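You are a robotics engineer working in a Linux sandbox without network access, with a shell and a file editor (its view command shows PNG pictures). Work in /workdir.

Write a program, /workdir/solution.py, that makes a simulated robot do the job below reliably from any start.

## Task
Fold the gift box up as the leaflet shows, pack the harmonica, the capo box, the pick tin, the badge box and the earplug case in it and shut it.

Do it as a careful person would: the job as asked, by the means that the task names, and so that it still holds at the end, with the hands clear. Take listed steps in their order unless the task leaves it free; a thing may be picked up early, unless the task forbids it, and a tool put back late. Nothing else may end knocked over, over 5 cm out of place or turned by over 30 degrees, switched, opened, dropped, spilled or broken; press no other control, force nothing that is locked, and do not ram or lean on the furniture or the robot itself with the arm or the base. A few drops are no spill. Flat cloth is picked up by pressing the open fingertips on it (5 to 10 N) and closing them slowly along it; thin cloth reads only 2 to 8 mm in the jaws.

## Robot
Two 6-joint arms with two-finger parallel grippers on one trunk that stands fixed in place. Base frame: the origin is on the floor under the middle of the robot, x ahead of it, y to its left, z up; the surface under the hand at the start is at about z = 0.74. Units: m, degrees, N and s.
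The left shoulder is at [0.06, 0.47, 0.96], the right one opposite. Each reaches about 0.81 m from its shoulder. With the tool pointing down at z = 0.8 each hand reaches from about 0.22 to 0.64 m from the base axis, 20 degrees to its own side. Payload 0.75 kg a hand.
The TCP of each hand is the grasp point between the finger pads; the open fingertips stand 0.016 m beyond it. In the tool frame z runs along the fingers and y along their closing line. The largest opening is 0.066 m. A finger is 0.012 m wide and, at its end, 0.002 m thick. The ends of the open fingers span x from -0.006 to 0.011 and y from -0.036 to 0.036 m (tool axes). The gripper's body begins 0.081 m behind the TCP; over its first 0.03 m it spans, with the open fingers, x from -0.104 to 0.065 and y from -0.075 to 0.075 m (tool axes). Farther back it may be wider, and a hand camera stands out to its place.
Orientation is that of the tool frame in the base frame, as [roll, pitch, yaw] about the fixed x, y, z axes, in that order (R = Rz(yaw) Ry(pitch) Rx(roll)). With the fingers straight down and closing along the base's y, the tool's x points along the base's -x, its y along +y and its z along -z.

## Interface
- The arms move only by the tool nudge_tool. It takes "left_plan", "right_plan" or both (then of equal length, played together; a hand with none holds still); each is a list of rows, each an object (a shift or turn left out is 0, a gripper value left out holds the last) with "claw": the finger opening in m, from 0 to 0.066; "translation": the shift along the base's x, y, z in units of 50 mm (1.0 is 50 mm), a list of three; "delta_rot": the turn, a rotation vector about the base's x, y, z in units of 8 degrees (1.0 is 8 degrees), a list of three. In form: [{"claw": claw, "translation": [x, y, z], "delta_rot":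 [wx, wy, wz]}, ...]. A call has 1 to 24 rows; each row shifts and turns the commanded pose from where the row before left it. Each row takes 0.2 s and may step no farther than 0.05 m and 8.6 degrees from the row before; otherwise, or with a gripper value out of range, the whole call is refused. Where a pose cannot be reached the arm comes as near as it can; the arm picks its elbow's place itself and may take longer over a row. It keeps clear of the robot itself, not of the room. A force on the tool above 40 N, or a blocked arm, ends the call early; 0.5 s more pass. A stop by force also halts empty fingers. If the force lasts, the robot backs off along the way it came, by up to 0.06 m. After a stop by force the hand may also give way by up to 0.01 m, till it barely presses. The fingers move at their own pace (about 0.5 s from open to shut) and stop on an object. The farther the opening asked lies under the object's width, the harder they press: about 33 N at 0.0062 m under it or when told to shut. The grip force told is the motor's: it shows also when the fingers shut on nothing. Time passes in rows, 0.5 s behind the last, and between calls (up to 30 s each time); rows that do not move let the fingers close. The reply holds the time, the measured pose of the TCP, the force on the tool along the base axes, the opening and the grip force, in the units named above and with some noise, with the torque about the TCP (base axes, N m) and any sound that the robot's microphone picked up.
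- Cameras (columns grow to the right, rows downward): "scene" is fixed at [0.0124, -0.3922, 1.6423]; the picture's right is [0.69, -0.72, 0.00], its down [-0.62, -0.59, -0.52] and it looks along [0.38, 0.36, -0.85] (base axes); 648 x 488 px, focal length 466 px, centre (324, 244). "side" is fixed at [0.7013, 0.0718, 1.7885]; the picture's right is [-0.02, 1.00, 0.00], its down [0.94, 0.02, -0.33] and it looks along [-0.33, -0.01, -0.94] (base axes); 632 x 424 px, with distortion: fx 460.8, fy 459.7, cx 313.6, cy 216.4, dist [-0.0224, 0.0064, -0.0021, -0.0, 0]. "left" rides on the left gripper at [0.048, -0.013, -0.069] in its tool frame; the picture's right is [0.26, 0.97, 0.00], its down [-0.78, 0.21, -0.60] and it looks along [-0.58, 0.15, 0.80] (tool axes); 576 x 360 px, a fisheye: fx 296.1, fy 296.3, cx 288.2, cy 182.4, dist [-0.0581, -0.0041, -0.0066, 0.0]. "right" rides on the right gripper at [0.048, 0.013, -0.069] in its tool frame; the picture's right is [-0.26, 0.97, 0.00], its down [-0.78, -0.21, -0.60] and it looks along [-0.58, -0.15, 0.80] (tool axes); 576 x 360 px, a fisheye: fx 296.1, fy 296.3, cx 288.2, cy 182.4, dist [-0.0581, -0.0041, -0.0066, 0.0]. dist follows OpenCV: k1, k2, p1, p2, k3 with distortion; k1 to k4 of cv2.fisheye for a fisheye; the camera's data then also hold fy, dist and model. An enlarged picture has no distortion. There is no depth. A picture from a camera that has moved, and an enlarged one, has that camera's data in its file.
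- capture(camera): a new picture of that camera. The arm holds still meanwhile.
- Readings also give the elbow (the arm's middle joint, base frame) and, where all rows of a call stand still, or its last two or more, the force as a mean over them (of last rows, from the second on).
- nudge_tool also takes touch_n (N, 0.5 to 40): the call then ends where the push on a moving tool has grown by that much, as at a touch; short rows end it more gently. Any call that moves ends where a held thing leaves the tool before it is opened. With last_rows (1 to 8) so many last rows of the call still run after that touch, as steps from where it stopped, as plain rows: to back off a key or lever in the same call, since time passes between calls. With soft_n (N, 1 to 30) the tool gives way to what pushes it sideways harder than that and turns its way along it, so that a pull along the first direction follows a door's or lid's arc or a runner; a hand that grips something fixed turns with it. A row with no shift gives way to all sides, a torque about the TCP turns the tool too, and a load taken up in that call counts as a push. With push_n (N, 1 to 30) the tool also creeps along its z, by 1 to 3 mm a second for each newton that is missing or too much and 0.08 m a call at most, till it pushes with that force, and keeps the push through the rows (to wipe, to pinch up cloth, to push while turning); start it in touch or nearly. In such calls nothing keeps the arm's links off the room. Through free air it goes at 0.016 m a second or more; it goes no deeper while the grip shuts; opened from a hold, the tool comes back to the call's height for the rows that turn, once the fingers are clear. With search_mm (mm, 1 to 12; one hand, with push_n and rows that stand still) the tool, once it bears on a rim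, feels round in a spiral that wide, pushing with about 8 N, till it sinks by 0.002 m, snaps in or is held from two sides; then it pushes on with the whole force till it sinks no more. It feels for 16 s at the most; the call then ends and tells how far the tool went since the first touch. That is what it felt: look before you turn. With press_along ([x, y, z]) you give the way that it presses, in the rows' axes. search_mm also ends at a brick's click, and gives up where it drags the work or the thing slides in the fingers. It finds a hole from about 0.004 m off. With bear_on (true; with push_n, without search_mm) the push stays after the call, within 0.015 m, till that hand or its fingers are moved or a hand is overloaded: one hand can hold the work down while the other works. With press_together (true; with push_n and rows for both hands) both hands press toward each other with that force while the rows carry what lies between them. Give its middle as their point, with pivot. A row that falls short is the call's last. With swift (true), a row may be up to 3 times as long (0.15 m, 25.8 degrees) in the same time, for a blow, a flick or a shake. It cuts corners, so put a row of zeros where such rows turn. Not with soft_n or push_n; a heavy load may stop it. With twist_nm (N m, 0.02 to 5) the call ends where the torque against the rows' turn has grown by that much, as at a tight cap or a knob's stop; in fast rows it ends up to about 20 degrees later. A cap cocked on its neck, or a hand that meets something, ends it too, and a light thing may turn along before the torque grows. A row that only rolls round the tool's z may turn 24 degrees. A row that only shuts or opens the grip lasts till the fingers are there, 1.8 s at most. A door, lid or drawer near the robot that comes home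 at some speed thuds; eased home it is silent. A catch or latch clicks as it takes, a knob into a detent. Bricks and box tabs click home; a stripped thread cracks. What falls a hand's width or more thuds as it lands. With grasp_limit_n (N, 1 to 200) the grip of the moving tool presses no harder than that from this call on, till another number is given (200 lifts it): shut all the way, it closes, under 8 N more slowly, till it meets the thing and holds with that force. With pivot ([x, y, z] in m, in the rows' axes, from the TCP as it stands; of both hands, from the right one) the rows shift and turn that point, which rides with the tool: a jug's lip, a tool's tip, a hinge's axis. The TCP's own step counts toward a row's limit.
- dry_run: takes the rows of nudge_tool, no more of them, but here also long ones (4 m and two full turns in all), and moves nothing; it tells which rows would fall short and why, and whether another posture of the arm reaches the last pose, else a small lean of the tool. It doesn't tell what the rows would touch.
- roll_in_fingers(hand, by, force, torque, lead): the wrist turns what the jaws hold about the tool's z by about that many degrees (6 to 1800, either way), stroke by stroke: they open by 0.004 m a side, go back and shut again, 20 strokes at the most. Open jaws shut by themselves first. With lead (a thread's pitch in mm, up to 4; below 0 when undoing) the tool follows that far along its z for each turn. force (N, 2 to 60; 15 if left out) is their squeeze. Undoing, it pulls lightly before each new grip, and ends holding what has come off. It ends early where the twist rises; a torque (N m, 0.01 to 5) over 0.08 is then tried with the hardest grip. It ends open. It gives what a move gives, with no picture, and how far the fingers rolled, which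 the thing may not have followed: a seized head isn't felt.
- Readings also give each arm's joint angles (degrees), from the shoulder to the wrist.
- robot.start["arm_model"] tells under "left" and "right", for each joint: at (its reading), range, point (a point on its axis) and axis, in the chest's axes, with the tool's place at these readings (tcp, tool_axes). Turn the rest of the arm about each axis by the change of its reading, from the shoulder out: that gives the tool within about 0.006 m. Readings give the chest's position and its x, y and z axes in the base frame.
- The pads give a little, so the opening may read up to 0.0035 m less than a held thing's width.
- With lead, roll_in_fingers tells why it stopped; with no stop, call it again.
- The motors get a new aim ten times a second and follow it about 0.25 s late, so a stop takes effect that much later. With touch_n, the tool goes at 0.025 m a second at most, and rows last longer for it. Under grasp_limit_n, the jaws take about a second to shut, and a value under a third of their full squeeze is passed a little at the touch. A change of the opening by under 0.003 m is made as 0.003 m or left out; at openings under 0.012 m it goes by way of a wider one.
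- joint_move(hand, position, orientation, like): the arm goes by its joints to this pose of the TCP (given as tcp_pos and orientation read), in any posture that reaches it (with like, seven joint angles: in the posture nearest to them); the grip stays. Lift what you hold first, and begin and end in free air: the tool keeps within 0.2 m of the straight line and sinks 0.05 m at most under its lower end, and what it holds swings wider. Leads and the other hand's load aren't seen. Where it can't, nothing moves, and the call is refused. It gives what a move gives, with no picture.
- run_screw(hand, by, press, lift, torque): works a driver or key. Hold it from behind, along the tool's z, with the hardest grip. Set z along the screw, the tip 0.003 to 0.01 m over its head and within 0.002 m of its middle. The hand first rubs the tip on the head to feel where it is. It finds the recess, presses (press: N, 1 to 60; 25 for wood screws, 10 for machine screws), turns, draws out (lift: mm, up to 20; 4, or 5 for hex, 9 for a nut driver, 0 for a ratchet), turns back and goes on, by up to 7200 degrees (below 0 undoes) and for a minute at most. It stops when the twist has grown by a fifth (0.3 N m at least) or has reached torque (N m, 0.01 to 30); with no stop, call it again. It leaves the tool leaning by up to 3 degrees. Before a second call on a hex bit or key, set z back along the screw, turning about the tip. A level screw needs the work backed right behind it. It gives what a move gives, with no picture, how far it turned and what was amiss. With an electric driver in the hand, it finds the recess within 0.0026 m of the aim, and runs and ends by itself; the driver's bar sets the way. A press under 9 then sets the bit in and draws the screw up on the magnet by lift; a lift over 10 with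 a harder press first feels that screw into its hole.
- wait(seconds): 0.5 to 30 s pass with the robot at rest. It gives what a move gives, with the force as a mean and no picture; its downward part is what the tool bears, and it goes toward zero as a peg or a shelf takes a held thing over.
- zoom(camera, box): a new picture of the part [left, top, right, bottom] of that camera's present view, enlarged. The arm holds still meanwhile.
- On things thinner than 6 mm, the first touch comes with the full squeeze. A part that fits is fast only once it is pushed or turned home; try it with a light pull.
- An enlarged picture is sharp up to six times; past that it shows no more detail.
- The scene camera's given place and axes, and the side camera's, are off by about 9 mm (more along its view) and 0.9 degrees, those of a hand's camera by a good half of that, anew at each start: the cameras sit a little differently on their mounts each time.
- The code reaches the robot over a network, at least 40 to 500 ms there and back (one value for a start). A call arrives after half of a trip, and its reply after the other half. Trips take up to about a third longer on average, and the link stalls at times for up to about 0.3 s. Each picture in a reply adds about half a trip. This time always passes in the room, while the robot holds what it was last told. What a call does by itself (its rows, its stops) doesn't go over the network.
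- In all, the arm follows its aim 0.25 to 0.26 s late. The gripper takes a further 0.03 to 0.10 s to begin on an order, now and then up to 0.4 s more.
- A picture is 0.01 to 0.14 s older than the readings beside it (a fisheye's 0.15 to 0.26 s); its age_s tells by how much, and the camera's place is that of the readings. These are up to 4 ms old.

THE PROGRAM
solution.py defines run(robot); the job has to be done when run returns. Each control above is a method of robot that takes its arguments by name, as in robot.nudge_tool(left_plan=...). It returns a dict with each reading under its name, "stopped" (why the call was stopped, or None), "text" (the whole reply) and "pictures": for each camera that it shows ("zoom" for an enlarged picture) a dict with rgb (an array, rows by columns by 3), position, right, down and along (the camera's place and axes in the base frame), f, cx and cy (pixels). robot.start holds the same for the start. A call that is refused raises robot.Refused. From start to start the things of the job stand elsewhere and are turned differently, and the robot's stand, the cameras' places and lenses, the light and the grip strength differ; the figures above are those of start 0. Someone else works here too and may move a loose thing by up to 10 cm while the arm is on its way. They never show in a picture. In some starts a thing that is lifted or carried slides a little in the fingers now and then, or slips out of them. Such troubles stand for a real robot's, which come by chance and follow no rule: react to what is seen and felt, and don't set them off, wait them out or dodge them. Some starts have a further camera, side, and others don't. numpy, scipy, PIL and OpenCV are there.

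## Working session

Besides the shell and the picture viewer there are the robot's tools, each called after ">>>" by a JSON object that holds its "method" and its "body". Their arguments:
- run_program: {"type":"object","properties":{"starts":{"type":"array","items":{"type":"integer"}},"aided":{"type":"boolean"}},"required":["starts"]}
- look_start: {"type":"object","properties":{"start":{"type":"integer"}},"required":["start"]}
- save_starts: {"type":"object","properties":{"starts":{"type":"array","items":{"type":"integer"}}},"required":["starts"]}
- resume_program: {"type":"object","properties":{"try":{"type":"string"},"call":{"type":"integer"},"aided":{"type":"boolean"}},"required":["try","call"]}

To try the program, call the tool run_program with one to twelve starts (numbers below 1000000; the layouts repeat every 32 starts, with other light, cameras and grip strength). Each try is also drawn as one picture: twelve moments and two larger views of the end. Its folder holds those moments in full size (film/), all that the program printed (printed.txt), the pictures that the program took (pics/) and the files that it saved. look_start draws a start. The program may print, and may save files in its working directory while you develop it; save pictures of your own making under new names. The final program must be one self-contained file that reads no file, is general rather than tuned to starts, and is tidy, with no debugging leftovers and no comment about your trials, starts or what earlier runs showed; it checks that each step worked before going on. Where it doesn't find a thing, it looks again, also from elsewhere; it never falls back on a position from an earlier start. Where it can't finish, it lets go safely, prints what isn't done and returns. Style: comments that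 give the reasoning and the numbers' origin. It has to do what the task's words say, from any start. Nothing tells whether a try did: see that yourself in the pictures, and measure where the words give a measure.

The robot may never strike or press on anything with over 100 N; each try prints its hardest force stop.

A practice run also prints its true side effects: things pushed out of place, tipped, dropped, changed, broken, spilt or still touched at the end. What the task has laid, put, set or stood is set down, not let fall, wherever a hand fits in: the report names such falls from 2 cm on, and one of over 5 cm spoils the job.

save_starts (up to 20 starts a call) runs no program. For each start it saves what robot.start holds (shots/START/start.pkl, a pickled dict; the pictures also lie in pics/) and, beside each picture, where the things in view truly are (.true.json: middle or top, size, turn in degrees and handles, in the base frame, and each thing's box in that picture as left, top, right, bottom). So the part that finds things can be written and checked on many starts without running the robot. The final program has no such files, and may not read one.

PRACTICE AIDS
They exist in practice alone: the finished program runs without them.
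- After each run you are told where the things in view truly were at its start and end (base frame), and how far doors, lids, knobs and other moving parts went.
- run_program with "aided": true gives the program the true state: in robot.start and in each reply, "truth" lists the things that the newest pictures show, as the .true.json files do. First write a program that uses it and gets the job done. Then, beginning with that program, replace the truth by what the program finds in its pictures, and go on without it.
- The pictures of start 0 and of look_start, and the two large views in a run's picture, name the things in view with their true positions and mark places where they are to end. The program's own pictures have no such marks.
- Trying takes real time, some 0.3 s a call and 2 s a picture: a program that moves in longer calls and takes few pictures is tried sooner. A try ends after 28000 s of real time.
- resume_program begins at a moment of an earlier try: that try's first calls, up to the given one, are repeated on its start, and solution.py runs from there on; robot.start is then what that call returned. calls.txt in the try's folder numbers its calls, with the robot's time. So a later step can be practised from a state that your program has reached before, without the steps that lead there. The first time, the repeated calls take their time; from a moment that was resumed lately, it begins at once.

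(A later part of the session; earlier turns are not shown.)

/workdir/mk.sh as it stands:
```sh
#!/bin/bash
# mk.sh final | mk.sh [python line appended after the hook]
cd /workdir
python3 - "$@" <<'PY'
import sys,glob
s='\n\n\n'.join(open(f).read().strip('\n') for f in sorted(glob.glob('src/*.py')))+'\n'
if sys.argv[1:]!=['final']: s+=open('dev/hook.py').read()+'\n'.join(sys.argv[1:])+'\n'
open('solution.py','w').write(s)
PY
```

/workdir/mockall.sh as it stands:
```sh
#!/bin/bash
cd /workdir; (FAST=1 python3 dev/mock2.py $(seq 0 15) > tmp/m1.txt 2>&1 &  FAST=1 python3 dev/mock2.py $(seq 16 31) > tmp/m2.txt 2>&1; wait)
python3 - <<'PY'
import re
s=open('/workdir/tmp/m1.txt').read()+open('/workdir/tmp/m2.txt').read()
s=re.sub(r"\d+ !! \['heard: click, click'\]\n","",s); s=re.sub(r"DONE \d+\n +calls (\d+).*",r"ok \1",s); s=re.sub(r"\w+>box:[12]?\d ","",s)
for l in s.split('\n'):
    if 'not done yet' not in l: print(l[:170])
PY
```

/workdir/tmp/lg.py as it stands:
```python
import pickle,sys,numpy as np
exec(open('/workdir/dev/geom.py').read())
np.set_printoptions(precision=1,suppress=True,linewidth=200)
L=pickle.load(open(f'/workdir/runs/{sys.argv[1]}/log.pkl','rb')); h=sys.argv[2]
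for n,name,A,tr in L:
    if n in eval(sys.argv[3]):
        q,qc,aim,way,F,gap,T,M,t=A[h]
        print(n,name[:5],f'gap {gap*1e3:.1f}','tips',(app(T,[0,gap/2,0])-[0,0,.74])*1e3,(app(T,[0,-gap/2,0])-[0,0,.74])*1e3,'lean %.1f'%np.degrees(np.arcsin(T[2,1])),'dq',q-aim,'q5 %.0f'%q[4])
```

```bash
cd /workdir && python3 lg.py 78:139 949 1036 | cut -c1-220 | grep -v "wait  $" | head -70; cat tmp/slips.py; python3 tmp/slips.py 2>&1 | tail -40
```

```text
/workdir/runs/078_start139 949 1036
949 look_at_lid/go r[2 -100 129] e[2 0 -1] g66 far back ear:93 lid:-3 far side:90 flap:61 near wing:89 near side:89 inner:89 top:90 front:90 <gift 391 -60 741 3 0> 
951 shut/look_at_lid  fit 0.80 moved [1.9 8.3] off [ 2.4 -2. ] 1.6 back:27(8) lid:-2(-3)
952 go/claw r[-3 -109 129] e[2 -1 -1] g0  
953 hold/go r[2 -75 69] e[2 -2 3] g0 near back ear:82 
954 stand_back_wall/hold r[-0 -75 56] e[0 -2 0] g0  
955 hold/push r[0 -75 56] e[1 -2 0] g0  
956 go/claw l[-97 378 106] e[-4 -93 -136] g0  
957 get_behind_lid/go l[-20 218 14] e[-14 -84 -34] g0 flap:65 <gift 408 -115 741 2 0> <harm 375 -72 753 -3 0> <capo 376 -106 753 178 0> <pick 457 -138 752 -179 0> <badg 359 -104 772 0 0> <earp 466 -76 753 45 0> 
958 get_behind_lid/go   stopped in row 3 (left hand): the force on the tool passed i
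959 get_behind_lid/go r[-4 -76 48] e[-4 -3 -8] g0  
960 back_off/push l[-18 217 4] e[-0 0 -0] g0  
961 back_off/draw_back l[-19 235 19] e[-6 2 4] g0  
962 back_off/draw_back l[-9 254 27] e[-3 1 -1] g0  
963 back_off/rise l[-3 254 69] e[4 1 1] g0  
964 look_at_lid/park l[-77 450 227] e[10 -19 -15] g0 back:22 
965 look_at_lid/park l[-84 470 243] e[2 -1 1] g0  
966 go/rise r[-1 -72 80] e[-1 1 4] g0  
967 go/claw r[-1 -71 82] e[-1 2 6] g66  
968 look_at_lid/go r[1 -98 134] e[1 2 4] g66  
970 raised/look_at_lid  fit 0.92 moved [ 16.8 -55.1] off [ 2.2 -2.1] -0.3 back:21(22) lid:-1(-2)
971 go/claw r[-10 -43 135] e[-0 1 5] g0  
972 hold/go r[0 -76 69] e[1 -3 3] g0  
973 stand_back_wall/hold r[1 -75 57] e[1 -2 1] g0  
974 hold/push r[1 -74 56] e[1 -0 0] g0  
975 get_behind_lid/go l[2 306 145] e[2 1 115] g0 far wing:96 
976 get_behind_lid/go l[3 304 33] e[3 -2 2] g0  
977 raise_back/get_behind_lid l[3 256 29] e[3 1 -1] g0  
978 stand_back_wall/raise_back l[-0 223 105] e[-0 2 -3] g0 lid:2 
979 stand_back_wall/raise_back l[1 169 130] e[1 1 -0] g0  <pick 458 -139 752 180 0> 
980 stand_back_wall/raise_back l[3 125 110] e[3 2 0] g0 back:69 near back ear:88 
981 stand_back_wall/raise_back l[5 94 84] e[5 2 1] g0 back:83 
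982 stand_back_wall/raise_back l[9 80 68] e[9 4 2] g0 back:91 lid:12 near back ear:91 
983 raise_back/wait near back ear:93 
984 stand_back_wall/raise_back l[2 229 105] e[2 -1 0] g0 lid:0 
985 stand_back_wall/raise_back l[3 280 105] e[3 0 0] g0  
986 stand_back_wall/rise r[0 -73 127] e[0 -0 1] g0  <gift 406 -118 741 -1 0> <capo 373 -108 753 175 0> <pick 453 -143 752 178 0> <badg 357 -105 772 -3 0> <earp 464 -81 753 43 0> 
987 look_at_lid/park l[-124 522 243] e[0 1 1] g0 back:43 near back ear:86 
988 go/claw r[2 -72 130] e[2 1 4] g66  
989 look_at_lid/go r[1 -100 130] e[1 -0 0] g66  
991 raised/look_at_lid  fit 0.79 moved [-2.9 -4.2] off [ 1.3 -3.3] 1.7 back:49(43) lid:-2(0)
992 go/claw r[5 -96 131] e[1 -0 1] g0  
993 hold/go r[1 -75 69] e[1 -2 3] g0  
994 close_lid/hold r[0 -74 57] e[0 -1 1] g0  
995 hold/push r[1 -73 56] e[1 0 0] g0  
996 get_behind_lid/go l[1 272 146] e[1 -0 37] g0  
997 get_behind_lid/go l[2 271 110] e[2 -1 1] g0  
998 close_lid/get_behind_lid l[6 221 112] e[6 -1 3] g0  
999 shut/close_lid l[3 77 142] e[3 1 2] g0 back:90 lid:6 
1000 shut/close_lid l[4 8 106] e[4 2 3] g0 lid:56 
1001 shut/close_lid l[4 -26 133] e[4 1 3] g0  
1002 close_lid/lower l[2 -32 129] e[2 0 2] g0  
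1003 close_lid/rise r[-1 -75 57] e[-1 -2 -1] g0  
1004 shut/close_lid r[-1 -120 72] e[-1 0 2] g0 lid:58 
1005 close_lid/lower l[2 -33 112] e[2 -1 4] g0 lid:65 
1006 close_lid/lower l[1 -32 104] e[1 -0 1] g0 lid:68 
1007 shut/close_lid r[-0 -118 84] e[-0 -1 2] g0  
1008 shut/close_lid r[1 -88 72] e[1 -1 -0] g0 flap:68 
1009 shut/close_lid r[1 -74 62] e[1 -2 -1] g0 flap:90 
1010 shut/close_lid r[1 -66 60] e[1 -3 -1] g0 flap:101 
1011 close_lid/lower l[3 -33 97] e[3 -1 4] g0 lid:73 
1012 shut/close_lid r[1 -65 60] e[1 -1 -1] g0  
1013 close_lid/lower l[3 -32 86] e[3 -0 4] g0 lid:80 flap:94 
1014 shut/close_lid r[2 -68 60] e[2 -2 -1] g0  
1015 close_lid/lower l[3 -32 79] e[3 0 3] g0 lid:84 
1016 shut/close_lid r[2 -69 60] e[2 -1 -1] g0  
1017 shut/close_lid r[-1 -132 83] e[-1 -1 -2] g0  
1018 close_lid/lower l[3 -32 67] e[3 0 3] g0 lid:89 flap:90 
1020 close_lid/rise l[1 -32 118] e[1 -0 -7] g0  
1021 close_lid/park l[-132 523 241] e[-1 -0 -1] g0  
import sys,glob,pickle,numpy as np
np.set_printoptions(precision=0,suppress=True)
for d in sorted(glob.glob('/workdir/runs/0[4-9]*_start*')):
    try: L=pickle.load(open(d+'/log.pkl','rb'))
    except Exception: continue
    for i,r in enumerate(L):
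        if not isinstance(r,dict): break
        st=[s.split(':')[0] for s in r.get('stack',[])]
        if 'carry' in st and any('left the tool' in t for t in r['text']):
            h=r['hands'][0]; a=r['arms'][h]
            print(d[-12:],r['n'],'pack' if 'pack' in st else 'room',h,a['at'],r['text'][0][:20],[(t['name'],np.round(np.array(t['centre'])*1e3),t['tilt']) for t in r['truth'] or [] if not t['name'].startswith(('gift','work'))][:5], r['text'][1:])
/070_start16 63 room right [-201. -236.   51.] stopped in row 6 (ri [('harmonica', array([ 668., -356.,  750.]), 0), ('capo box', array([ 523., -396.,  750.]), 0), ('pick tin', array([ 373., -349.,  749.]), 0), ('badge box', array([368., 432., 749.]), 0), ('earplug case', array([353., 301., 750.]), 0)] []
076_start117 894 pack right [ 101. -372.   49.] stopped in row 6 (ri [('harmonica', array([342.,  37., 753.]), 0), ('capo box', array([332.,  -2., 753.]), 0), ('pick tin', array([ 478., -421.,  749.]), 0), ('badge box', array([494., 349., 749.]), 0), ('earplug case', array([333., 372., 750.]), 0)] []
076_start120 781 pack right [  92. -359.   50.] stopped in row 5 (ri [('harmonica', array([350.,  37., 753.]), 0), ('capo box', array([341.,  -6., 753.]), 0), ('pick tin', array([ 480., -430.,  749.]), 0), ('badge box', array([473., 363., 749.]), 0), ('earplug case', array([609., 317., 750.]), 0)] []
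076_start139 877 pack left [ 65. 119. 209.] stopped in row 17 (l [('harmonica', array([360., -14., 753.]), 0), ('capo box', array([358., -55., 753.]), 0), ('pick tin', array([439., -86., 752.]), 0), ('badge box', array([341., -50., 772.]), 0), ('earplug case', array([371.,  10., 765.]), 77)] []
076_start140 891 pack right [ 188. -227.   51.] stopped in row 6 (ri [('harmonica', array([346.,  28., 753.]), 0), ('capo box', array([340.,  -9., 753.]), 0), ('pick tin', array([ 611., -296.,  749.]), 0), ('badge box', array([561., 316., 749.]), 0), ('earplug case', array([417., 356., 750.]), 0)] []
077_start139 877 pack left [ 65. 118. 209.] stopped in row 17 (l [('harmonica', array([360., -14., 753.]), 0), ('capo box', array([358., -55., 753.]), 0), ('pick tin', array([439., -86., 752.]), 0), ('badge box', array([341., -50., 772.]), 0), ('earplug case', array([384.,  13., 767.]), 147)] []
```

View /workdir/runs/078_start139/film.png

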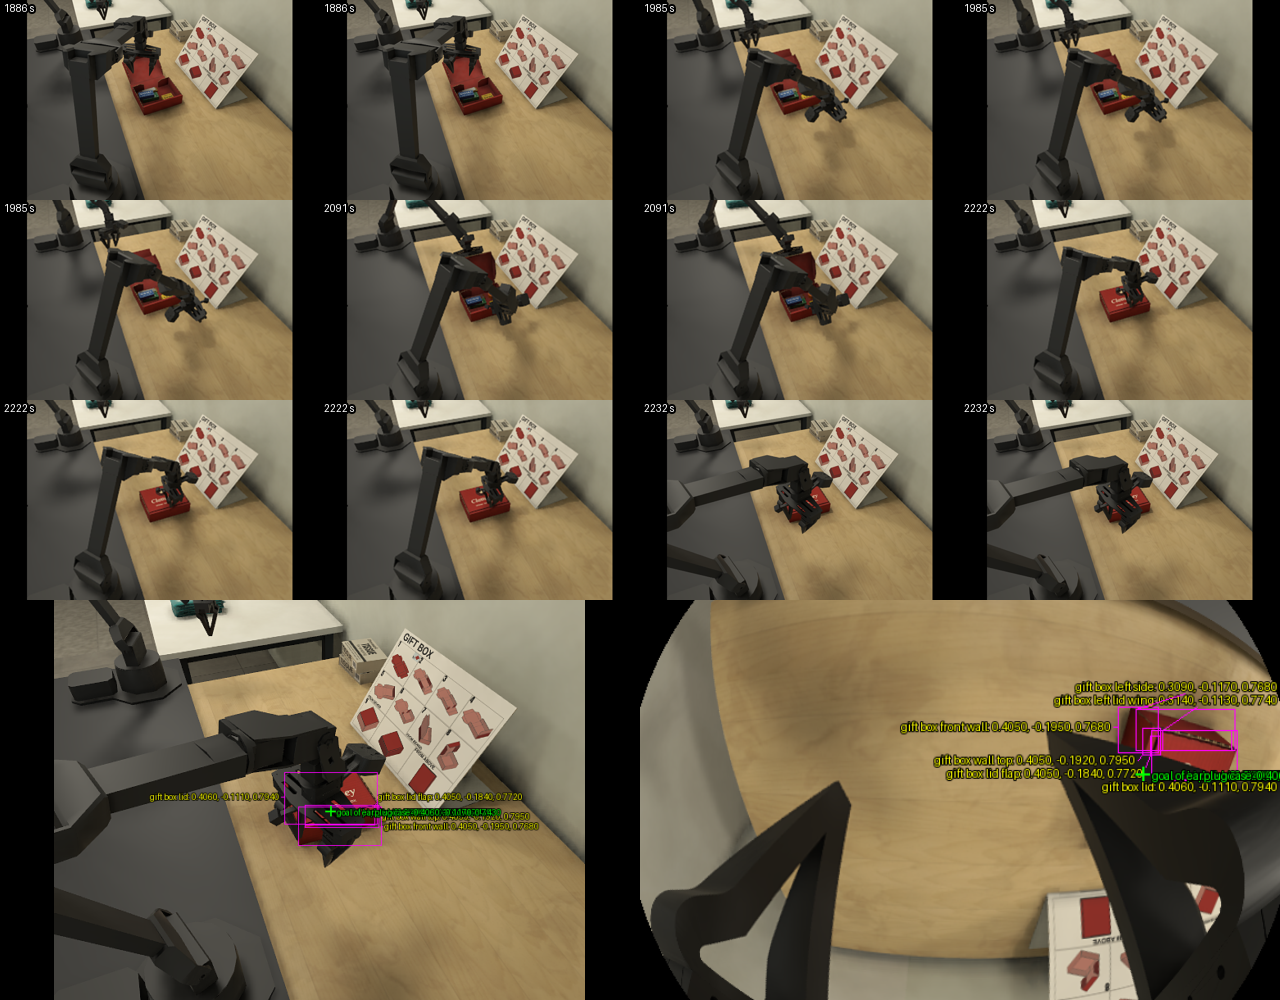

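```bash
cd /workdir && ./mk.sh "RESUME=('076_start139',12)"
```

```text
(no output)
```

>>> {"method": "resume_program", "body": {"try": "076_start139", "call": 864, "aided": true}}

```text
start 139: the program ran to its end; ended at 2103 s after 97 calls; force stops 0; side effects: none; picture: runs/079_start139/film.png
truly, at the start (base frame, m): gift box middle [0.341, -0.051, 0.741], turned 25.0 degrees; harmonica middle [0.368, -0.439, 0.75], turned 80.0 degrees; gift box inside top [0.34, -0.05, 0.743], turned 25.0 degrees; capo box middle [0.542, -0.295, 0.75], turned -102.0 degrees; pick tin middle [0.255, -0.318, 0.749], turned 55.0 degrees; badge box middle [0.381, 0.385, 0.749], turned 78.0 degrees; earplug case middle [0.469, 0.343, 0.75], turned 127.0 degrees; gift box back wall middle [0.297, 0.043, 0.741], turned to -0.0 degrees (shut 90.0, open 0.0); gift box right back ear middle [0.409, 0.094, 0.741], turned to 0.0 degrees (shut 90.0, open 0.0); gift box right lid wing middle [0.356, 0.182, 0.741], turned to 0.0 degrees (shut 90.0, open 0.0); gift box lid middle [0.255, 0.131, 0.741], turned to -0.0 degrees (shut 90.0, open 0.0); gift box right side middle [0.452, 0.001, 0.741], turned to -0.0 degrees (shut 90.0, open 0.0); gift box left back ear middle [0.186, -0.01, 0.741], turned to 0.0 degrees (shut 90.0, open 0.0); gift box lid flap middle [0.216, 0.216, 0.741], turned to 0.0 degrees (shut 90.0, open 0.0); gift box left lid wing middle [0.152, 0.087, 0.741], turned to 0.0 degrees (shut 90.0, open 0.0); gift box left side middle [0.229, -0.103, 0.741], turned to 0.0 degrees (shut 90.0, open 0.0)
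truly, at the end (base frame, m): gift box middle [0.398, -0.055, 0.741], turned 7.0 degrees; harmonica middle [0.362, -0.008, 0.753], turned 6.0 degrees; gift box inside top [0.398, -0.054, 0.743], turned 7.0 degrees; capo box middle [0.364, -0.05, 0.753], turned -177.0 degrees; pick tin middle [0.446, -0.076, 0.752], turned -175.0 degrees; badge box middle [0.346, -0.046, 0.772], turned -1.0 degrees; earplug case middle [0.449, -0.023, 0.753], turned 34.0 degrees; gift box left front ear middle [0.34, -0.137, 0.768], turned to 89.6 degrees (shut 90.0, open 0.0); gift box wall top middle [0.407, -0.128, 0.795], turned to 89.8 degrees (shut 90.0, open 0.0); gift box front wall middle [0.407, -0.132, 0.768], turned to 89.5 degrees (shut 90.0, open 0.0); gift box inner wall middle [0.407, -0.124, 0.768], turned to 89.5 degrees (shut 90.0, open 0.0); gift box lid flap middle [0.406, -0.12, 0.772], turned to 87.3 degrees (shut 90.0, open 0.0); gift box left side middle [0.302, -0.067, 0.768], turned to 89.3 degrees (shut 90.0, open 0.0); gift box left lid wing middle [0.306, -0.063, 0.774], turned to 89.1 degrees (shut 90.0, open 0.0); gift box lid middle [0.397, -0.048, 0.794], turned to 92.4 degrees (shut 90.0, open 0.0)
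truly, parts that move: gift box back wall turns from 90 (shut) to 0 (open) degrees: -0 at the start, -0 to 90.8 on the way, 87.7 at the end; gift box right back ear turns from 90 (shut) to 0 (open) degrees: 0 at the start, 0 to 97.9 on the way, 93.5 at the end; gift box right lid wing turns from 90 (shut) to 0 (open) degrees: 0 at the start, 0 to 95.6 on the way, 95.1 at the end; gift box lid turns from 90 (shut) to 0 (open) degrees: -0 at the start, -2.4 to 92.4 on the way, 92.4 at the end; gift box right side turns from 90 (shut) to 0 (open) degrees: -0 at the start, -0 to 89.6 on the way, 89.3 at the end; gift box left back ear turns from 90 (shut) to 0 (open) degrees: 0 at the start, 0 to 96.7 on the way, 89.4 at the end; gift box lid flap turns from 90 (shut) to 0 (open) degrees: 0 at the start, 0 to 101.8 on the way, 87.3 at the end; gift box left lid wing turns from 90 (shut) to 0 (open) degrees: 0 at the start, 0 to 89.1 on the way, 89.1 at the end
[12@864] [13@891] DONE 961
```

```bash
cd /workdir && ls runs | tail -4 && grep -n "stand_back_wall\|ON_ROLL" src/*.py && ./mk.sh && time ./mockall.sh
```

```text
076_start97
077_start139
078_start139
079_start139
src/f_folds.py:7:ON_ROLL = (0, -73, 54), (0, 1, -1), 12  # how the packed box is held down: place, way of the fingers, newtons
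src/f_folds.py:377:        self.hold(front, *ON_ROLL)
src/h_job.py:119:    def stand_back_wall(self, *hold):
src/h_job.py:135:        self.stand_back_wall((25, -15, 0), (0, 0.25, -1), 20)
src/h_job.py:165:                self.stand_back_wall(*ON_ROLL)
0 harm:10 pick:12 capo>box:inf capo:inf PULL pick>box:31 ok 690
1 capo:10 pick:15 badg:6 pick>box:31 ok 700
2 capo:18 pick:6 harm>box:inf harm:inf PULL pick>box:31 ok 691
3 harm:16 capo:3 badg:inf PULL badg:13 pick>box:46 ok 705
4 capo:13 badg:8 ok 686
5 pick:9 badg:9 ok 686
6 pick:15 pick>box:31 ok 672
7 harm:5 capo:9 earp:4 ok 698
8 pick:9 badg:10 harm>box:46 pick>box:31 ok 687
9 harm:4 capo:8 badg:8 ok 699
10 capo:15 pick:5 pick>box:31 ok 684
11 harm:3 pick>box:31 ok 670
12 harm:5 capo:5 badg:14 earp:10 pick>box:38 ok 712
13 harm:18 capo:6 pick:3 pick>box:31 badg>box:41 ok 701
14 capo:13 pick:2 pick>box:31 ok 684
15 harm:5 earp:5 ok 683
16 capo:6 pick:12 earp:7 harm>box:135 harm:158 PULL pick>box:31 ok 707
17 pick:11 badg:4 pick>box:31 ok 685
18 capo:6 pick:6 badg:10 earp:4 pick>box:31 ok 712
19 harm:6 pick:13 badg:10 pick>box:31 ok 700
20 badg:14 earp:5 ok 685
     find_all/calib/park {'left r': -594}
21 capo:5 pick:8 pick>box:31 ok 685
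22 capo:6 earp:17 ok 685
23 harm:8 badg:8 pick>box:31 ok 686
24 pick:5 badg:3 ok 684
25 harm:2 pick:8 earp:3 pick>box:31 ok 698
26 badg:4 capo>box:inf capo:inf PULL capo>box:37 ok 677
27 capo:12 badg:3 ok 686
28 badg:11 ok 668
29 harm:6 capo:10 pick:5 ok 697
30 pick:7 badg:4 ok 687
31 pick:14 harm>box:45 pick>box:31 ok 671

real	4m39.116s
user	9m7.055s
sys	0m6.235s
```

```bash
cd /workdir && rm -rf tmp/src_079 && cp -r src tmp/src_079 && ./mk.sh final && wc solution.py && awk 'length>120' solution.py | wc -l && (python3 -m pyflakes solution.py 2>&1 | head) ; grep -n -i "truth\|open(\|pickle\|debug\|trial\|start [0-9]\|earlier run" solution.py; cat src/a_geometry.py
```

```text
  1958  12739 100612 solution.py
0
python3.13: No module named pyflakes
"""Folds a roll-end gift box, packs five things into it and shuts it.

The hand cameras do all the measuring. The flat blank serves as their calibration target, and a hinged model of it is
fitted to the pictures before and after each fold. Card springs back, so every crease that has to stay by itself is
bent well past its angle. One hand holds the light box down while the other folds.

Poses are 4x4 matrices in metres and angles are in degrees. Places on the box are in millimetres in the box's own axes:
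the origin is under the middle of its floor, +y points to the lid, +x away from the robot and +z up.
"""
from itertools import cycle, product

import cv2
import numpy as np
from scipy.optimize import least_squares
from scipy.spatial.transform import Rotation

TABLE = 0.74
UP = np.array([0, 0, 1.0])


class Trouble(Exception):
    """A move was cut short, or a check found that a step did not work."""


# ---------------------------------------------------------------------------------------------------------- geometry

def unit(v):
    return np.asarray(v, float) / np.linalg.norm(v)


def cos_sin(angle):
    return np.cos(np.radians(angle)), np.sin(np.radians(angle))


def turn(vector):
    """The rotation matrix of a rotation vector."""
    return cv2.Rodrigues(np.radians(np.asarray(vector, float)))[0]


def turn_vector(R):
    return np.degrees(Rotation.from_matrix(R).as_rotvec())


def pose(position=(0, 0, 0), R=np.eye(3)):
    T = np.eye(4)
    T[:3, :3], T[:3, 3] = R, position
    return T


def inverse(T):
    return pose(-T[:3, :3].T @ T[:3, 3], T[:3, :3].T)


def apply(T, points):
    return np.asarray(points) @ T[:3, :3].T + T[:3, 3]


def about(point, vector):
    """A turn about an axis through the point."""
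    R = turn(vector)
    return pose(np.asarray(point) - R @ point, R)


def on_table(x, y, yaw):
    return pose((x, y, TABLE), turn(UP * yaw))


def heading(v):
    return np.degrees(np.arctan2(v[1], v[0]))


def blend(A, B, share):
    R = turn(turn_vector(B[:3, :3] @ A[:3, :3].T) * share) @ A[:3, :3]
    return pose(A[:3, 3] + (B - A)[:3, 3] * share, R)


def apart(A, B):
    """The distance and the angle between two poses."""
    return np.linalg.norm((A - B)[:3, 3]), np.linalg.norm(turn_vector(B[:3, :3] @ A[:3, :3].T))


def pointing(azimuth, lean, spin=0):
    """The fingers down, leaning out toward the azimuth and spun about themselves."""
    return turn(UP * azimuth) @ turn([0, -lean, 0]) @ np.diag([-1.0, 1, -1]) @ turn(UP * spin)


# -------------------------------------------------------------------------------------------------------- kinematics

# The links are those of robot.start["arm_model"]: the upper arm is 0.3 m with a 0.06 m offset at the elbow.
UPPER_ARM, CRANK, FOREARM, HAND = np.hypot(0.06, 0.3), np.degrees(np.arctan2(0.06, 0.3)), 0.3, 0.1997
SIDE = {'left': 1, 'right': -1}
SHOULDER = {hand: np.array([0.06, 0.47 * side, 0.96]) for hand, side in SIDE.items()}
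SENSE = {'left': np.array([-1, 1, 1, -1, 1, -1.0]), 'right': np.ones(6)}
LOWEST, HIGHEST = np.array([-170, -100, 4, -170, -100, -170]), np.array([170, 67, 175, 170, 121, 170])


def chain(hand, q):
    """The TCP's pose, the six joint axes and a point on each."""
    a = q * SENSE[hand]
    shoulder, waist = SHOULDER[hand], turn(UP * a[0])
    elbow = shoulder + waist @ turn([0, a[1] + CRANK, 0])[:, 2] * UPPER_ARM
    forearm = waist @ turn([0, a[1] + a[2], 0])
    wrist = elbow + forearm[:, 2] * FOREARM
    rolled = forearm @ turn(UP * a[3])
    R = rolled @ turn([0, a[4], 0]) @ turn(UP * a[5])
    axes = np.array([UP, waist[:, 1], waist[:, 1], forearm[:, 2], rolled[:, 1], R[:, 2]]) * SENSE[hand][:, None]
    return pose(wrist + R[:, 2] * HAND, R), axes, np.array([shoulder, shoulder, elbow, wrist, wrist, wrist])


def forward(hand, q):
    return chain(hand, q)[0]


def joints_for(hand, T, near=None):
    """The elbow-up joint angles for a TCP pose, with the wrist as near as possible to `near`; None if too far."""
    wrist = T[:3, 3] - T[:3, 2] * HAND - SHOULDER[hand]
    d = np.linalg.norm(wrist)
    if d > UPPER_ARM + FOREARM - 1e-4:
        return None
    rise, inner, elbow = np.degrees(np.arccos([wrist[2] / d,
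                                               (UPPER_ARM ** 2 + d * d - FOREARM ** 2) / (2 * UPPER_ARM * d),
                                               (UPPER_ARM ** 2 + FOREARM ** 2 - d * d) / (2 * UPPER_ARM * FOREARM)]))
    a = [heading(wrist), rise - inner - CRANK, 180 - elbow + CRANK]
    M = (turn(UP * a[0]) @ turn([0, a[1] + a[2], 0])).T @ T[:3, :3]
    a += [heading(M[:, 2]), np.degrees(np.arccos(np.clip(M[2, 2], -1, 1))), heading([-M[2, 0], M[2, 1]])]
    q = np.array(a) * SENSE[hand]
    if near is None:
        return q
    flipped = q * [1, 1, 1, 1, -1, 1] + [0, 0, 0, 180, 0, 180]
    return min((near + (c - near + 180) % 360 - 180 for c in (q, flipped)), key=lambda c: abs(c - near).sum())


def gravity(hand, q):
    """The joint torques from the links' own weight; the masses (kg) are estimates for a light arm of this size."""
    T, axes, at = chain(hand, q)
    links = [(1, 0.79, at[1] + (at[2] - at[1]) * 0.7), (2, 0.32, at[2] + (at[4] - at[2]) * 0.35),
             (3, 0.41, at[2] + (at[4] - at[2]) * 0.85), (4, 0.12, apply(T, [0, 0, -0.155])),
             (5, 0.85, apply(T, [-0.02, 0, -0.1]))]
    return sum((axes * np.cross(middle - at, -9.81 * mass * UP)).sum(1) * (np.arange(6) <= last)
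               for last, mass, middle in links)


# ----------------------------------------------------------------------------------------------------------- pictures

class Picture:
    """A picture with its lens and its camera's pose T."""

    def __init__(self, data):
        self.rgb = data['rgb']
        axes = np.array([data['right'], data['down'], data['along']]).T
        self.T = pose(data['position'], Rotation.from_matrix(axes).as_matrix())
        self.focal = np.array([data['f'], data.get('fy', data['f'])])
        self.centre = np.array([data['cx'], data['cy']])
        self.k = np.array(data.get('dist', np.zeros(5)), float)
        self.fisheye = data.get('model') == 'fisheye'
        self.smooth = cv2.GaussianBlur(self.rgb.astype('f'), (0, 0), 0.8)
        self.colour = colours(self.smooth)

    def spread(self, angle):
        k, a2 = self.k, angle * angle
        return 1 + a2 * (k[0] + a2 * (k[1] + a2 * (k[2] + a2 * k[3])))

    def project(self, points, T=None):
        Q = apply(inverse(self.T if T is None else T), points)
        if self.fisheye:
            r = np.hypot(Q[..., 0], Q[..., 1]) + 1e-12
            angle = np.minimum(np.arctan2(r, Q[..., 2]), 1.35)
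            return Q[..., :2] * (angle * self.spread(angle) / r)[..., None] * self.focal + self.centre
        # The fixed cameras only give a first guess, so their slight distortion is left out.
        return Q[..., :2] / np.maximum(Q[..., 2:], 1e-3) * self.focal + self.centre

    def rays(self, pixels, T=None):
        """The directions, in the base's axes, in which pixels of a hand camera look."""
        m = (pixels - self.centre) / self.focal
        angle = r = np.linalg.norm(m, axis=-1, keepdims=True) + 1e-12
        for _ in range(12):
            angle = np.minimum(r / self.spread(angle), 1.35)
        return np.concatenate([m * np.sin(angle) / r, np.cos(angle)], -1) @ (self.T if T is None else T)[:3, :3].T

    def sample(self, layer, pixels):
        pixels = pixels.astype('f')
        return cv2.remap(layer.astype('f'), pixels[..., 0], pixels[..., 1], cv2.INTER_LINEAR)


def colours(image):
    """Masks of the colours that matter. They are told from the table's wood by the logarithms of red over green and
    blue over green, which shade and a camera's colour cast leave alone. The bounds lie midway between the materials:
    card (0.7, 0.2), orange (0.4, -0.45), yellow (0, -0.8), green (-0.5, 0.05), blue (-0.4, 0.6), steel (-0.1, 0.27)."""
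    red, green, blue = np.log(image + 6).transpose(2, 0, 1)
    a, b = red - green, blue - green
    woody = (a > 0.03) & (a < 0.32) & (b > -0.55) & (b < -0.21) & (green > 4.1)
    wood = [np.median(c[woody]) for c in (a, b, green)] if woody.sum() > 500 else (0.18, -0.37, 5.0)
    a, b = a - wood[0], b - wood[1]
    dark = (np.log(image.max(2) + 6) < wood[2] - 0.95) & (a > -0.45) & (a < 0.7)  # strong colours show even in shade
    found = {'card': (a > 0.42) & (b > -0.08), 'orange': (a > 0.25) & (b < -0.15),
             'yellow': (abs(a) < 0.2) & (b < -0.3), 'green': (a < -0.2) & (b < -0.9 * a),
             'blue': (a < -0.1) & (b > 0.38), 'pale': (a > -0.22) & (a < 0.02) & (b > 0.13) & (b < 0.4),
             'wood': np.hypot(a - 0.01, b) < 0.1, 'brass': (a > 0.04) & (a < 0.35) & (a - b > 0.17) & (b < 0)}
    return {'dark': dark, **{name: mask & ~dark for name, mask in found.items()}}


GRID = 0.002  # the cell of the maps of the table, which cover the arms' whole reach on it
CELLS = np.stack(np.meshgrid(np.arange(0.1, 0.86, GRID), np.arange(-0.7, 0.7, GRID), indexing='ij'), -1)


def cells(points):
    index = np.clip(np.round((np.asarray(points)[..., :2] - CELLS[0, 0]) / GRID), 0, np.array(CELLS.shape[:2]) - 1)
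    return tuple(np.moveaxis(index.astype('i'), -1, 0))


def painted(polygons, margin=0):
    """A map of the polygons, widened by a margin in mm."""
    mask = np.zeros(CELLS.shape[:2], np.uint8)
    for polygon in polygons:
        cv2.fillPoly(mask, [np.array(cells(polygon)).T[:, ::-1].copy()], 1)
    return cv2.dilate(mask, cv2.getStructuringElement(cv2.MORPH_ELLIPSE, (2 * int(margin / GRID / 1e3) + 1,) * 2)) > 0


def from_above(picture, layer, height=0.0):
    """A layer of the picture as a map of the plane at this height over the table."""
    points = np.dstack([CELLS, np.full(CELLS.shape[:2], TABLE + height)])
    return picture.sample(layer, picture.project(points))


def best_match(evidence, polygons, yaws, rim):
    """Where on a map the polygons have the most evidence inside and the least in a rim round them: score, x, y, yaw."""
    half = int(np.linalg.norm(np.concatenate(polygons), axis=1).max() / GRID) + rim + 1
    best = (-np.inf, 0, 0, 0)
    for yaw in yaws:
        inside = np.zeros((2 * half + 1,) * 2, np.uint8)
        for polygon in polygons:
            cv2.fillPoly(inside, [np.round(polygon @ turn(UP * yaw)[:2, :2].T / GRID + half).astype('i')[:, ::-1]], 1)
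        around = cv2.dilate(inside, np.ones((2 * rim + 1,) * 2, np.uint8)) - inside
        kernel = (inside / inside.sum() - around / around.sum()) / 2
        score = cv2.filter2D(evidence, -1, kernel.astype('f'), borderType=cv2.BORDER_CONSTANT)
        cell = np.unravel_index(score.argmax(), score.shape)
        best = max(best, (score[cell], *CELLS[cell], yaw))
    return best


def climb(score, x, steps):
    """Maximises a score that is not smooth by trying steps up and down each variable, halving them three times."""
    x, best = np.array(x, float), score(np.array(x, float))
    for scale in (1, 1 / 2, 1 / 4, 1 / 8):
        for _ in range(8):
            before = best
            for step in np.r_[np.diag(steps), -np.diag(steps)] * scale:
                if (value := score(x + step)) > best:
                    x, best = x + step, value
            if best == before:
                break
    return x, best
```

```bash
cd /workdir && cat src/c_blank.py
```

```text
# ------------------------------------------------------------------------------------------------- the box's model

def mirrored(outline):
    return [(-x, y) for x, y in outline[::-1]]


def symmetric(outline):
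    return outline + mirrored(outline)


# The flat blank as measured in enlarged pictures (mm). The card is 3 mm thick and bends about its middle layer.
# name: the panel that it hangs on, a point of its crease, the axis about which it folds up, its outline
CARD = 3
SIDE_WALL = [(96.5, -74), (149.6, -74), (149.6, 74), (96.5, 74)]
BACK_EAR = [(100, 73.3), (147.8, 73.3), (147.8, 113.6), (137.7, 133.3), (100, 133.3)]
FRONT_EAR = [(x, -y) for x, y in BACK_EAR[::-1]]
WING = [(91.8, 136.5), (94, 136.6), (101, 138.3), (110, 143.8), (119.3, 154), (128, 167.5), (137.2, 185.4),
        (137.2, 248.6), (91.8, 266.9)]
TAB = [(37.6, -191.3), (68.6, -191.3), (71.3, -188.2), (35, -188.2)]
PANELS = {
    'floor': (None, None, None, symmetric([(96.5, -76.5), (96.5, 76.5)])),
    'far side': ('floor', (96.5, 0), (0, -1), SIDE_WALL),
    'near side': ('floor', (-96.5, 0), (0, 1), mirrored(SIDE_WALL)),
    'far front ear': ('far side', (0, -73.3), (-1, 0), FRONT_EAR),
    'near front ear': ('near side', (0, -73.3), (-1, 0), mirrored(FRONT_EAR)),
    'far back ear': ('far side', (0, 73.3), (1, 0), BACK_EAR),
    'near back ear': ('near side', (0, 73.3), (1, 0), mirrored(BACK_EAR)),
    'front': ('floor', (0, -76.5), (-1, 0), symmetric([(98.2, -131), (98.2, -76.5)])),
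    'top': ('front', (0, -129.5), (-1, 0), symmetric([(94, -136.4), (94, -129.5)])),
    'inner': ('top', (0, -136.4), (-1, 0), symmetric([(90.7, -188.2), (94, -136.4)])),
    'far tab': ('inner', (0, 0), (1, 0), TAB),
    'near tab': ('inner', (0, 0), (1, 0), mirrored(TAB)),
    'back': ('floor', (0, 76.5), (1, 0), symmetric([(96.7, 76.5), (96.7, 130.3)])),
    'lid': ('back', (0, 129.6), (1, 0), symmetric([(93, 129.6), (93, 273.6)])),
    'far wing': ('lid', (91.8, 0), (0, -1), WING),
    'near wing': ('lid', (-91.8, 0), (0, 1), mirrored(WING)),
    'flap': ('lid', (0, 272.7), (1, 0), symmetric([(87.5, 272.7), (75.7, 318)])),
}
OUTLINES = {name: np.array(panel[3]) / 1e3 for name, panel in PANELS.items()}
NEAR, FAR = -1, 1
WHICH = {NEAR: 'near ', FAR: 'far '}


def prism(outline):
    """A panel's bounding planes (normal, offset), and points every 4 mm along its rim with their outward normals."""
    edges = np.roll(outline, -1, 0) - outline
    lengths = np.linalg.norm(edges, axis=1)
    normals = np.c_[edges[:, 1], -edges[:, 0], 0 * lengths] / lengths[:, None]
    planes = np.r_[np.c_[normals, (normals[:, :2] * outline).sum(1)], [[0, 0, 1, CARD / 1e3], [0, 0, -1, 0]]]
    rim = [np.r_[corner + edge * t / length, 0, normal]
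           for corner, edge, length, normal in zip(outline, edges, lengths, normals) if length > 0.006
           for t in np.linspace(0.002, length - 0.002, max(2, int(length / 0.004)))]
    return planes, np.array(rim)


PRISMS = {name: prism(outline) for name, outline in OUTLINES.items()}


class Box:
    """The box's pose T and the angle of each crease (0 is flat). T is a mirror image if the lid lies to the right."""

    def __init__(self, T=np.eye(4), angle=None):
        self.T, self.angle = T, {**dict.fromkeys(PANELS, 0.0), **(angle or {})}

    @staticmethod
    def lying(x, y, yaw):
        T = on_table(x, y, yaw)
        return Box(T @ np.diag([np.sign(T[0, 0]), 1, 1, 1]))

    def changed(self, shift=(0, 0, 0), angle=None):
        """The box slid by x and y (mm) and turned on the table, with some creases at other angles."""
        T = pose([shift[0] / 1e3, shift[1] / 1e3, 0]) @ about(self.T[:3, 3], UP * shift[2]) @ self.T
        return Box(T, {**self.angle, **(angle or {})})

    def frames(self):
        """For each panel, the pose that takes its points in the flat blank to where they are now."""
        frames = {None: self.T}
        for name, (parent, point, axis, _) in PANELS.items():
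            frames[name] = frames[parent]
            if self.angle[name]:
                frames[name] = frames[name] @ about(np.r_[point, CARD / 2] / 1e3, np.r_[axis, 0] * self.angle[name])
        del frames[None]
        return frames

    def place(self, panels, points):
        frames = np.array(list(self.frames().values()))[panels]
        return np.einsum('nij,nj->ni', frames[:, :3, :3], points) + frames[:, :3, 3]

    def outlines(self):
        return [apply(frame, np.c_[OUTLINES[name], 0 * OUTLINES[name][:, 0]]) for name, frame in self.frames().items()]

    def points(self):
        """Points all over the card."""
        rims = [apply(frame, PRISMS[name][1][:, :3]) for name, frame in self.frames().items()]
        return np.concatenate([ring for rim in rims for ring in np.linspace(rim, rim.mean(0), 8)])

    def relief(self):
        """A map of how high the card reaches within 24 mm of each cell."""
        heights, points = np.zeros(CELLS.shape[:2], 'f'), self.points()
        np.maximum.at(heights, cells(points), points[:, 2])
        return cv2.dilate(heights, cv2.getStructuringElement(cv2.MORPH_ELLIPSE, (25, 25)))

    def clearance(self, points):
        """About how far the nearest of the points is from the card."""
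        return min((apply(inverse(frame), points) @ PRISMS[name][0][:, :3].T - PRISMS[name][0][:, 3]).max(1).min()
                   for name, frame in self.frames().items())

    def covers(self, eye, rays):
        """Which of the rays from the eye meet the card."""
        met = np.zeros(len(rays), bool)
        for name, frame in self.frames().items():
            planes = PRISMS[name][0]
            normals = planes[:, :3] @ frame[:3, :3].T
            slope = rays @ normals.T + 1e-12
            distance = (planes[:, 3] - normals @ (eye - frame[:3, 3])) / slope
            met |= np.where(slope < 0, distance, 0).max(1) < np.where(slope > 0, distance, 9).min(1)
        return met

    def silhouette(self, picture, T):
        """Points of the silhouette as seen from T: their panel, place in the flat blank, pixel and outward normal."""
        parts = []
        for i, (name, frame) in enumerate(self.frames().items()):
            rim, eye = PRISMS[name][1], apply(inverse(frame), T[:3, 3])
            edge_seen = ((eye - rim[:, :3]) * rim[:, 3:]).sum(1) > 0
            for z, outward, face_seen in ((CARD / 1e3, UP, eye[2] > CARD / 1e3), (0, -UP, eye[2] < 0)):
                flat, normal = np.split(rim[edge_seen != face_seen] + [0, 0, z, 0, 0, 0], 2, axis=1)
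                parts.append((np.full(len(flat), i), flat, apply(frame, flat),
                              np.cross(UP, normal) @ frame[:3, :3].T, (normal + outward) @ frame[:3, :3].T))
        panels, flat, points, along, outward = map(np.concatenate, zip(*parts))
        pixels = picture.project(points, T)
        normals = edge_normals(picture.project(points + along * 1e-4, T) - pixels,
                               picture.project(points + outward * 1e-4, T) - pixels)
        ok = (pixels > 3).all(1) & (pixels < np.array(picture.rgb.shape[1::-1]) - 4).all(1)
        ok &= (points - T[:3, 3]) @ T[:3, 2] > 0.02
        for beyond in (1, 5):
            ok[ok] = ~self.covers(T[:3, 3], picture.rays(pixels[ok] + normals[ok] * beyond, T))
        return panels[ok], flat[ok], pixels[ok], normals[ok]

    def agreement(self, picture, T):
        """The pixels where card is both expected and seen, less those where it is expected and table is seen."""
        if 'evidence' not in picture.colour:
            picture.colour['evidence'] = card_evidence(picture)[::2, ::2]
        mask = np.zeros(picture.colour['evidence'].shape, np.uint8)
        for name, frame in self.frames().items():
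            for z in (0, CARD / 1e3):
                rim = apply(frame, PRISMS[name][1][:, :3] + UP * z)
                cv2.fillPoly(mask, [np.round(picture.project(rim, T) * 8).astype('i')], 1, shift=4)
        return float(picture.colour['evidence'][mask > 0].sum())


def card_evidence(picture):
    return (picture.colour['card'] * 1.0 - picture.colour['wood']).astype('f')


def edge_normals(along, outward):
    normals = along[:, ::-1] * [1, -1] / (np.linalg.norm(along, axis=1, keepdims=True) + 1e-12)
    return normals * np.sign((outward * normals).sum(1))[:, None]


def across(pixels, normals, reach):
    """Half-pixel steps along the normals, and the pixels there."""
    steps = np.arange(-reach, reach + 0.1, 0.5)
    return steps, pixels[:, None] + steps[:, None] * normals[:, None]


def strongest(rise, steps):
    """Where each row of brightness rises peaks, and whether the peak stands out of the grain (4 grey levels)."""
    k, rows = np.clip(rise.argmax(1), 1, rise.shape[1] - 2), np.arange(len(rise))
    a, b, c = rise[rows, k - 1], rise[rows, k], rise[rows, k + 1]
    offset = steps[k] + np.clip((a - c) / np.minimum(a - 2 * b + c, -1e-6) / 4, -0.25, 0.25)
    return offset[:, None], (b >= a) & (b >= c) & (b > 4)


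def card_edges(picture, pixels, normals, reach):
    """The nearby points where red card gives way to something light; the green channel shows that step best."""
    r, g, b = picture.smooth.transpose(2, 0, 1)
    steps, spots = across(pixels, normals, reach + 5)
    green = picture.sample(g, spots)
    red = picture.sample((g < 0.55 * r) & (b < 0.65 * r) & (r > 35) & ~picture.colour['orange'], spots) > 0.5
    light = picture.sample((g > 0.64 * r) & (g > 0.45 * np.percentile(g, 90)), spots) > 0.5
    rise = (green[:, 11:-9] - green[:, 9:-11]) * (red[:, :-20] | red[:, 4:-16]) * light[:, 16:-4]
    offset, ok = strongest(rise, steps[10:-10])
    return pixels + offset * normals, ok


def find_blank(pictures):
    """The flat blank's rough pose from all the pictures together, and the quality of the match (1 at best)."""
    total = sum(from_above(picture, card_evidence(picture)) for picture in pictures)
    seen = sum(from_above(picture, abs(card_evidence(picture))) for picture in pictures)
    evidence, outlines = (total / (seen + 0.1)).astype('f'), list(OUTLINES.values())
    yaw = best_match(evidence, outlines, range(0, 360, 6), rim=12)[3]
    quality, *place = best_match(evidence, outlines, yaw + np.arange(-4, 5), rim=12)
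    return Box.lying(*place), quality


def fit_box(box, picture, names, anchor, within=0):
    """Slides the box and turns the named creases till the model lies on the picture. The first search goes by the red
    area, from anywhere `within` so many mm, the second by its edges. Gives the box and the share of them that fit."""
    def changed(start, x):
        # Two angles of a panel can give the same outline. At rest only the ears are ever bent back, and no crease
        # stays far past square.
        return start.changed(x[:3], {name: np.clip(start.angle[name] + d, -70 if 'ear' in name.split() else -2, 102)
                                     for name, d in zip(names, x[3:])})

    def coarse(x):  # the penalty keeps what the picture does not show at its expected value
        return changed(box, x).agreement(picture, picture.T) - 2 * (abs(x) * ([1, 1, 2] + [0.3] * len(names))).sum()

    guesses = [np.r_[shift, np.zeros(1 + len(names))] for shift in product(range(-within, within + 1, 30), repeat=2)]
    start = changed(box, climb(coarse, max(guesses, key=coarse), [12, 12, 4] + [24] * len(names))[0])

    def eye(x):
        return picture.T @ pose(x[-6:-3] / 1e3, turn(x[-3:]))

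    def misfit(x):
        e = ((picture.project(changed(start, x).place(panels, flat), eye(x)) - found) * normals).sum(1)
        e /= max(reach / 6, 0.7)
        return np.r_[np.sign(e) * np.sqrt(np.log1p(e * e)), x / spread]

    # The calibrated camera may still be out by some 0.7 mm and 0.25 degrees.
    spread = np.r_[8, 8, 3, [12] * len(names), [0.7] * 3, [0.25] * 3]
    x = np.zeros(len(spread))
    for reach in (16, 10, 6, 3):
        panels, flat, pixels, normals = changed(start, x).silhouette(picture, eye(x))
        found, ok = card_edges(picture, pixels, normals, reach) if len(pixels) else (pixels, np.zeros(0, bool))
        if ok.sum() < 25:
            return box, 0.0
        panels, flat, found, normals = panels[ok], flat[ok], found[ok], normals[ok]
        result = least_squares(misfit, x, xtol=1e-4, ftol=1e-4, x_scale=spread)
        x = result.x
    # What the fit blamed on the camera holds for the fingers too, so the box is told as it lies from them.
    slip = apply(picture.T @ inverse(eye(x)), anchor) - anchor
    return changed(start, x).changed([*slip[:2] * 1e3, 0]), (abs(result.fun[:-len(x)]) < 1.25).mean()


# ------------------------------------------------------------------------------------------------------- calibration

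def camera_from_blank(picture, box):
    """The camera's pose as the flat blank's outline tells it, the point that it was turned about and the covariance."""
    hub = apply(picture.T, [0, 0, 0.1])

    def eye(x):
        return pose(x[:3]) @ about(hub, x[3:]) @ picture.T

    def misfit(x):
        return np.r_[((picture.project(points, eye(x)) - found) * normals).sum(1) / max(reach / 6, 0.5),
                     x[:3] / 0.03, x[3:] / 7]

    x = np.zeros(6)
    x[[0, 1, 5]] = climb(lambda v: box.agreement(picture, eye(np.r_[v[:2], 0, 0, 0, v[2]])) - 500 * abs(v[:2]).sum(),
                         np.zeros(3), [0.016, 0.016, 3])[0]
    for reach in (40, 28, 16, 8, 4, 3):
        panels, flat, pixels, normals = box.silhouette(picture, eye(x))
        found, ok = card_edges(picture, pixels, normals, reach) if len(pixels) else (pixels, np.zeros(0, bool))
        if ok.sum() < 50:
            return None
        points, found, normals = box.place(panels, flat)[ok], found[ok], normals[ok]
        result = least_squares(misfit, x, loss='cauchy', x_scale=[1e-3] * 3 + [0.3] * 3, xtol=1e-4)
        x = result.x
    if (abs(result.fun[:-6]) < 1.4).mean() < 0.8:
        return None
    return eye(x), hub, np.linalg.inv(result.jac.T @ result.jac)


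def camera_from_fingers(pictures, gap, guess):
    """The camera's pose as seen from the fingertips, from the outline of the dark fingers in the pictures' mean."""
    points, along, inside = [], [], []
    for side in (1, -1):
        for a, b, count in (((1, 1, 1), (1, 25, 1), 16), ((0, 0, 1), (0, 0, -1), 12), ((0, 1, -1), (0, 30, -1), 16)):
            a, b = (finger_point(side, outer, back, gap * 1e3 - 0.4, edge) / 1e3 for outer, back, edge in (a, b))
            points += list(np.linspace(a, b, count) if count == 16 else np.linspace(a, b, count + 2)[1:-1])
            along += [(b - a) * 0.01] * count
            inside += [[0, side * (gap / 2 + 0.003), -0.012]] * count
    points, picture = np.array(points), pictures[0]
    bright = np.mean([p.smooth[..., 0] for p in pictures], 0)

    def eye(x):
        return pose(x[:3]) @ about(guess[:3, 3], x[3:]) @ guess

    def misfit(x):  # the camera is told better in angle than in place, so the angle is kept stiff at first
        return np.r_[((picture.project(points, eye(x)) - found) * normals).sum(1)[ok] / max(reach / 6, 0.5),
                     x[:3] / 0.01, x[3:] / (0.5 if reach < 10 else 0.05)]

    x = np.zeros(6)
    for reach in (35, 25, 15, 8, 4, 3):
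        pixels = picture.project(points, eye(x))
        normals = edge_normals(picture.project(points + along, eye(x)) - pixels,
                               pixels - picture.project(inside, eye(x)))
        steps, spots = across(pixels, normals, reach + 1)
        profile = picture.sample(bright, spots)
        offset, ok = strongest(profile[:, 2:] - profile[:, :-2], steps[1:-1])
        found = pixels + offset * normals
        result = least_squares(misfit, x, loss='cauchy', x_scale=[1e-3] * 3 + [0.3] * 3)
        x = result.x
    return eye(x), (abs(result.fun[:-6]) < 1.5).sum() / len(points)


def calibrate(shots, box, mounts):
    """Finds the blank's pose, the joints' zero errors and the cameras' mounts that explain all the shots at once.
    A shot is the hand, its joint readings and what camera_from_blank gave; `mounts` are the mounts as told."""
    def unpack(x):
        T = pose(UP * x[2] / 1e3) @ box.changed(x[[0, 1, 3]]).T
        return T, {hand: (np.r_[v[:5], 0], pose(v[5:8] / 1e3) @ mounts[hand] @ pose(R=turn(v[8:])))
                   for hand, v in zip(mounts, x[4:].reshape(-1, 11))}

    def misfit(x):
        T, arms = unpack(x)
        rows = []
        for (hand, q, camera, hub, _), weight in zip(shots, weights):
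            error = box.T @ inverse(T) @ forward(hand, q + arms[hand][0]) @ arms[hand][1] @ inverse(camera)
            rows += list(weight @ np.r_[apply(error, hub) - hub, turn_vector(error[:3, :3])])
        return np.r_[rows, x / spread] / 2

    # Play in the joints adds some 0.5 mm and 0.12 degrees to each shot's own uncertainty.
    weights = [np.linalg.cholesky(np.linalg.inv(shot[4] + np.diag([0.0005] * 3 + [0.12] * 3) ** 2)).T for shot in shots]
    spread = np.r_[20, 20, 1, 3, np.tile([3] * 5 + [12] * 3 + [3] * 3, len(mounts))]
    return unpack(least_squares(misfit, np.zeros(len(spread)), loss='soft_l1').x)
```

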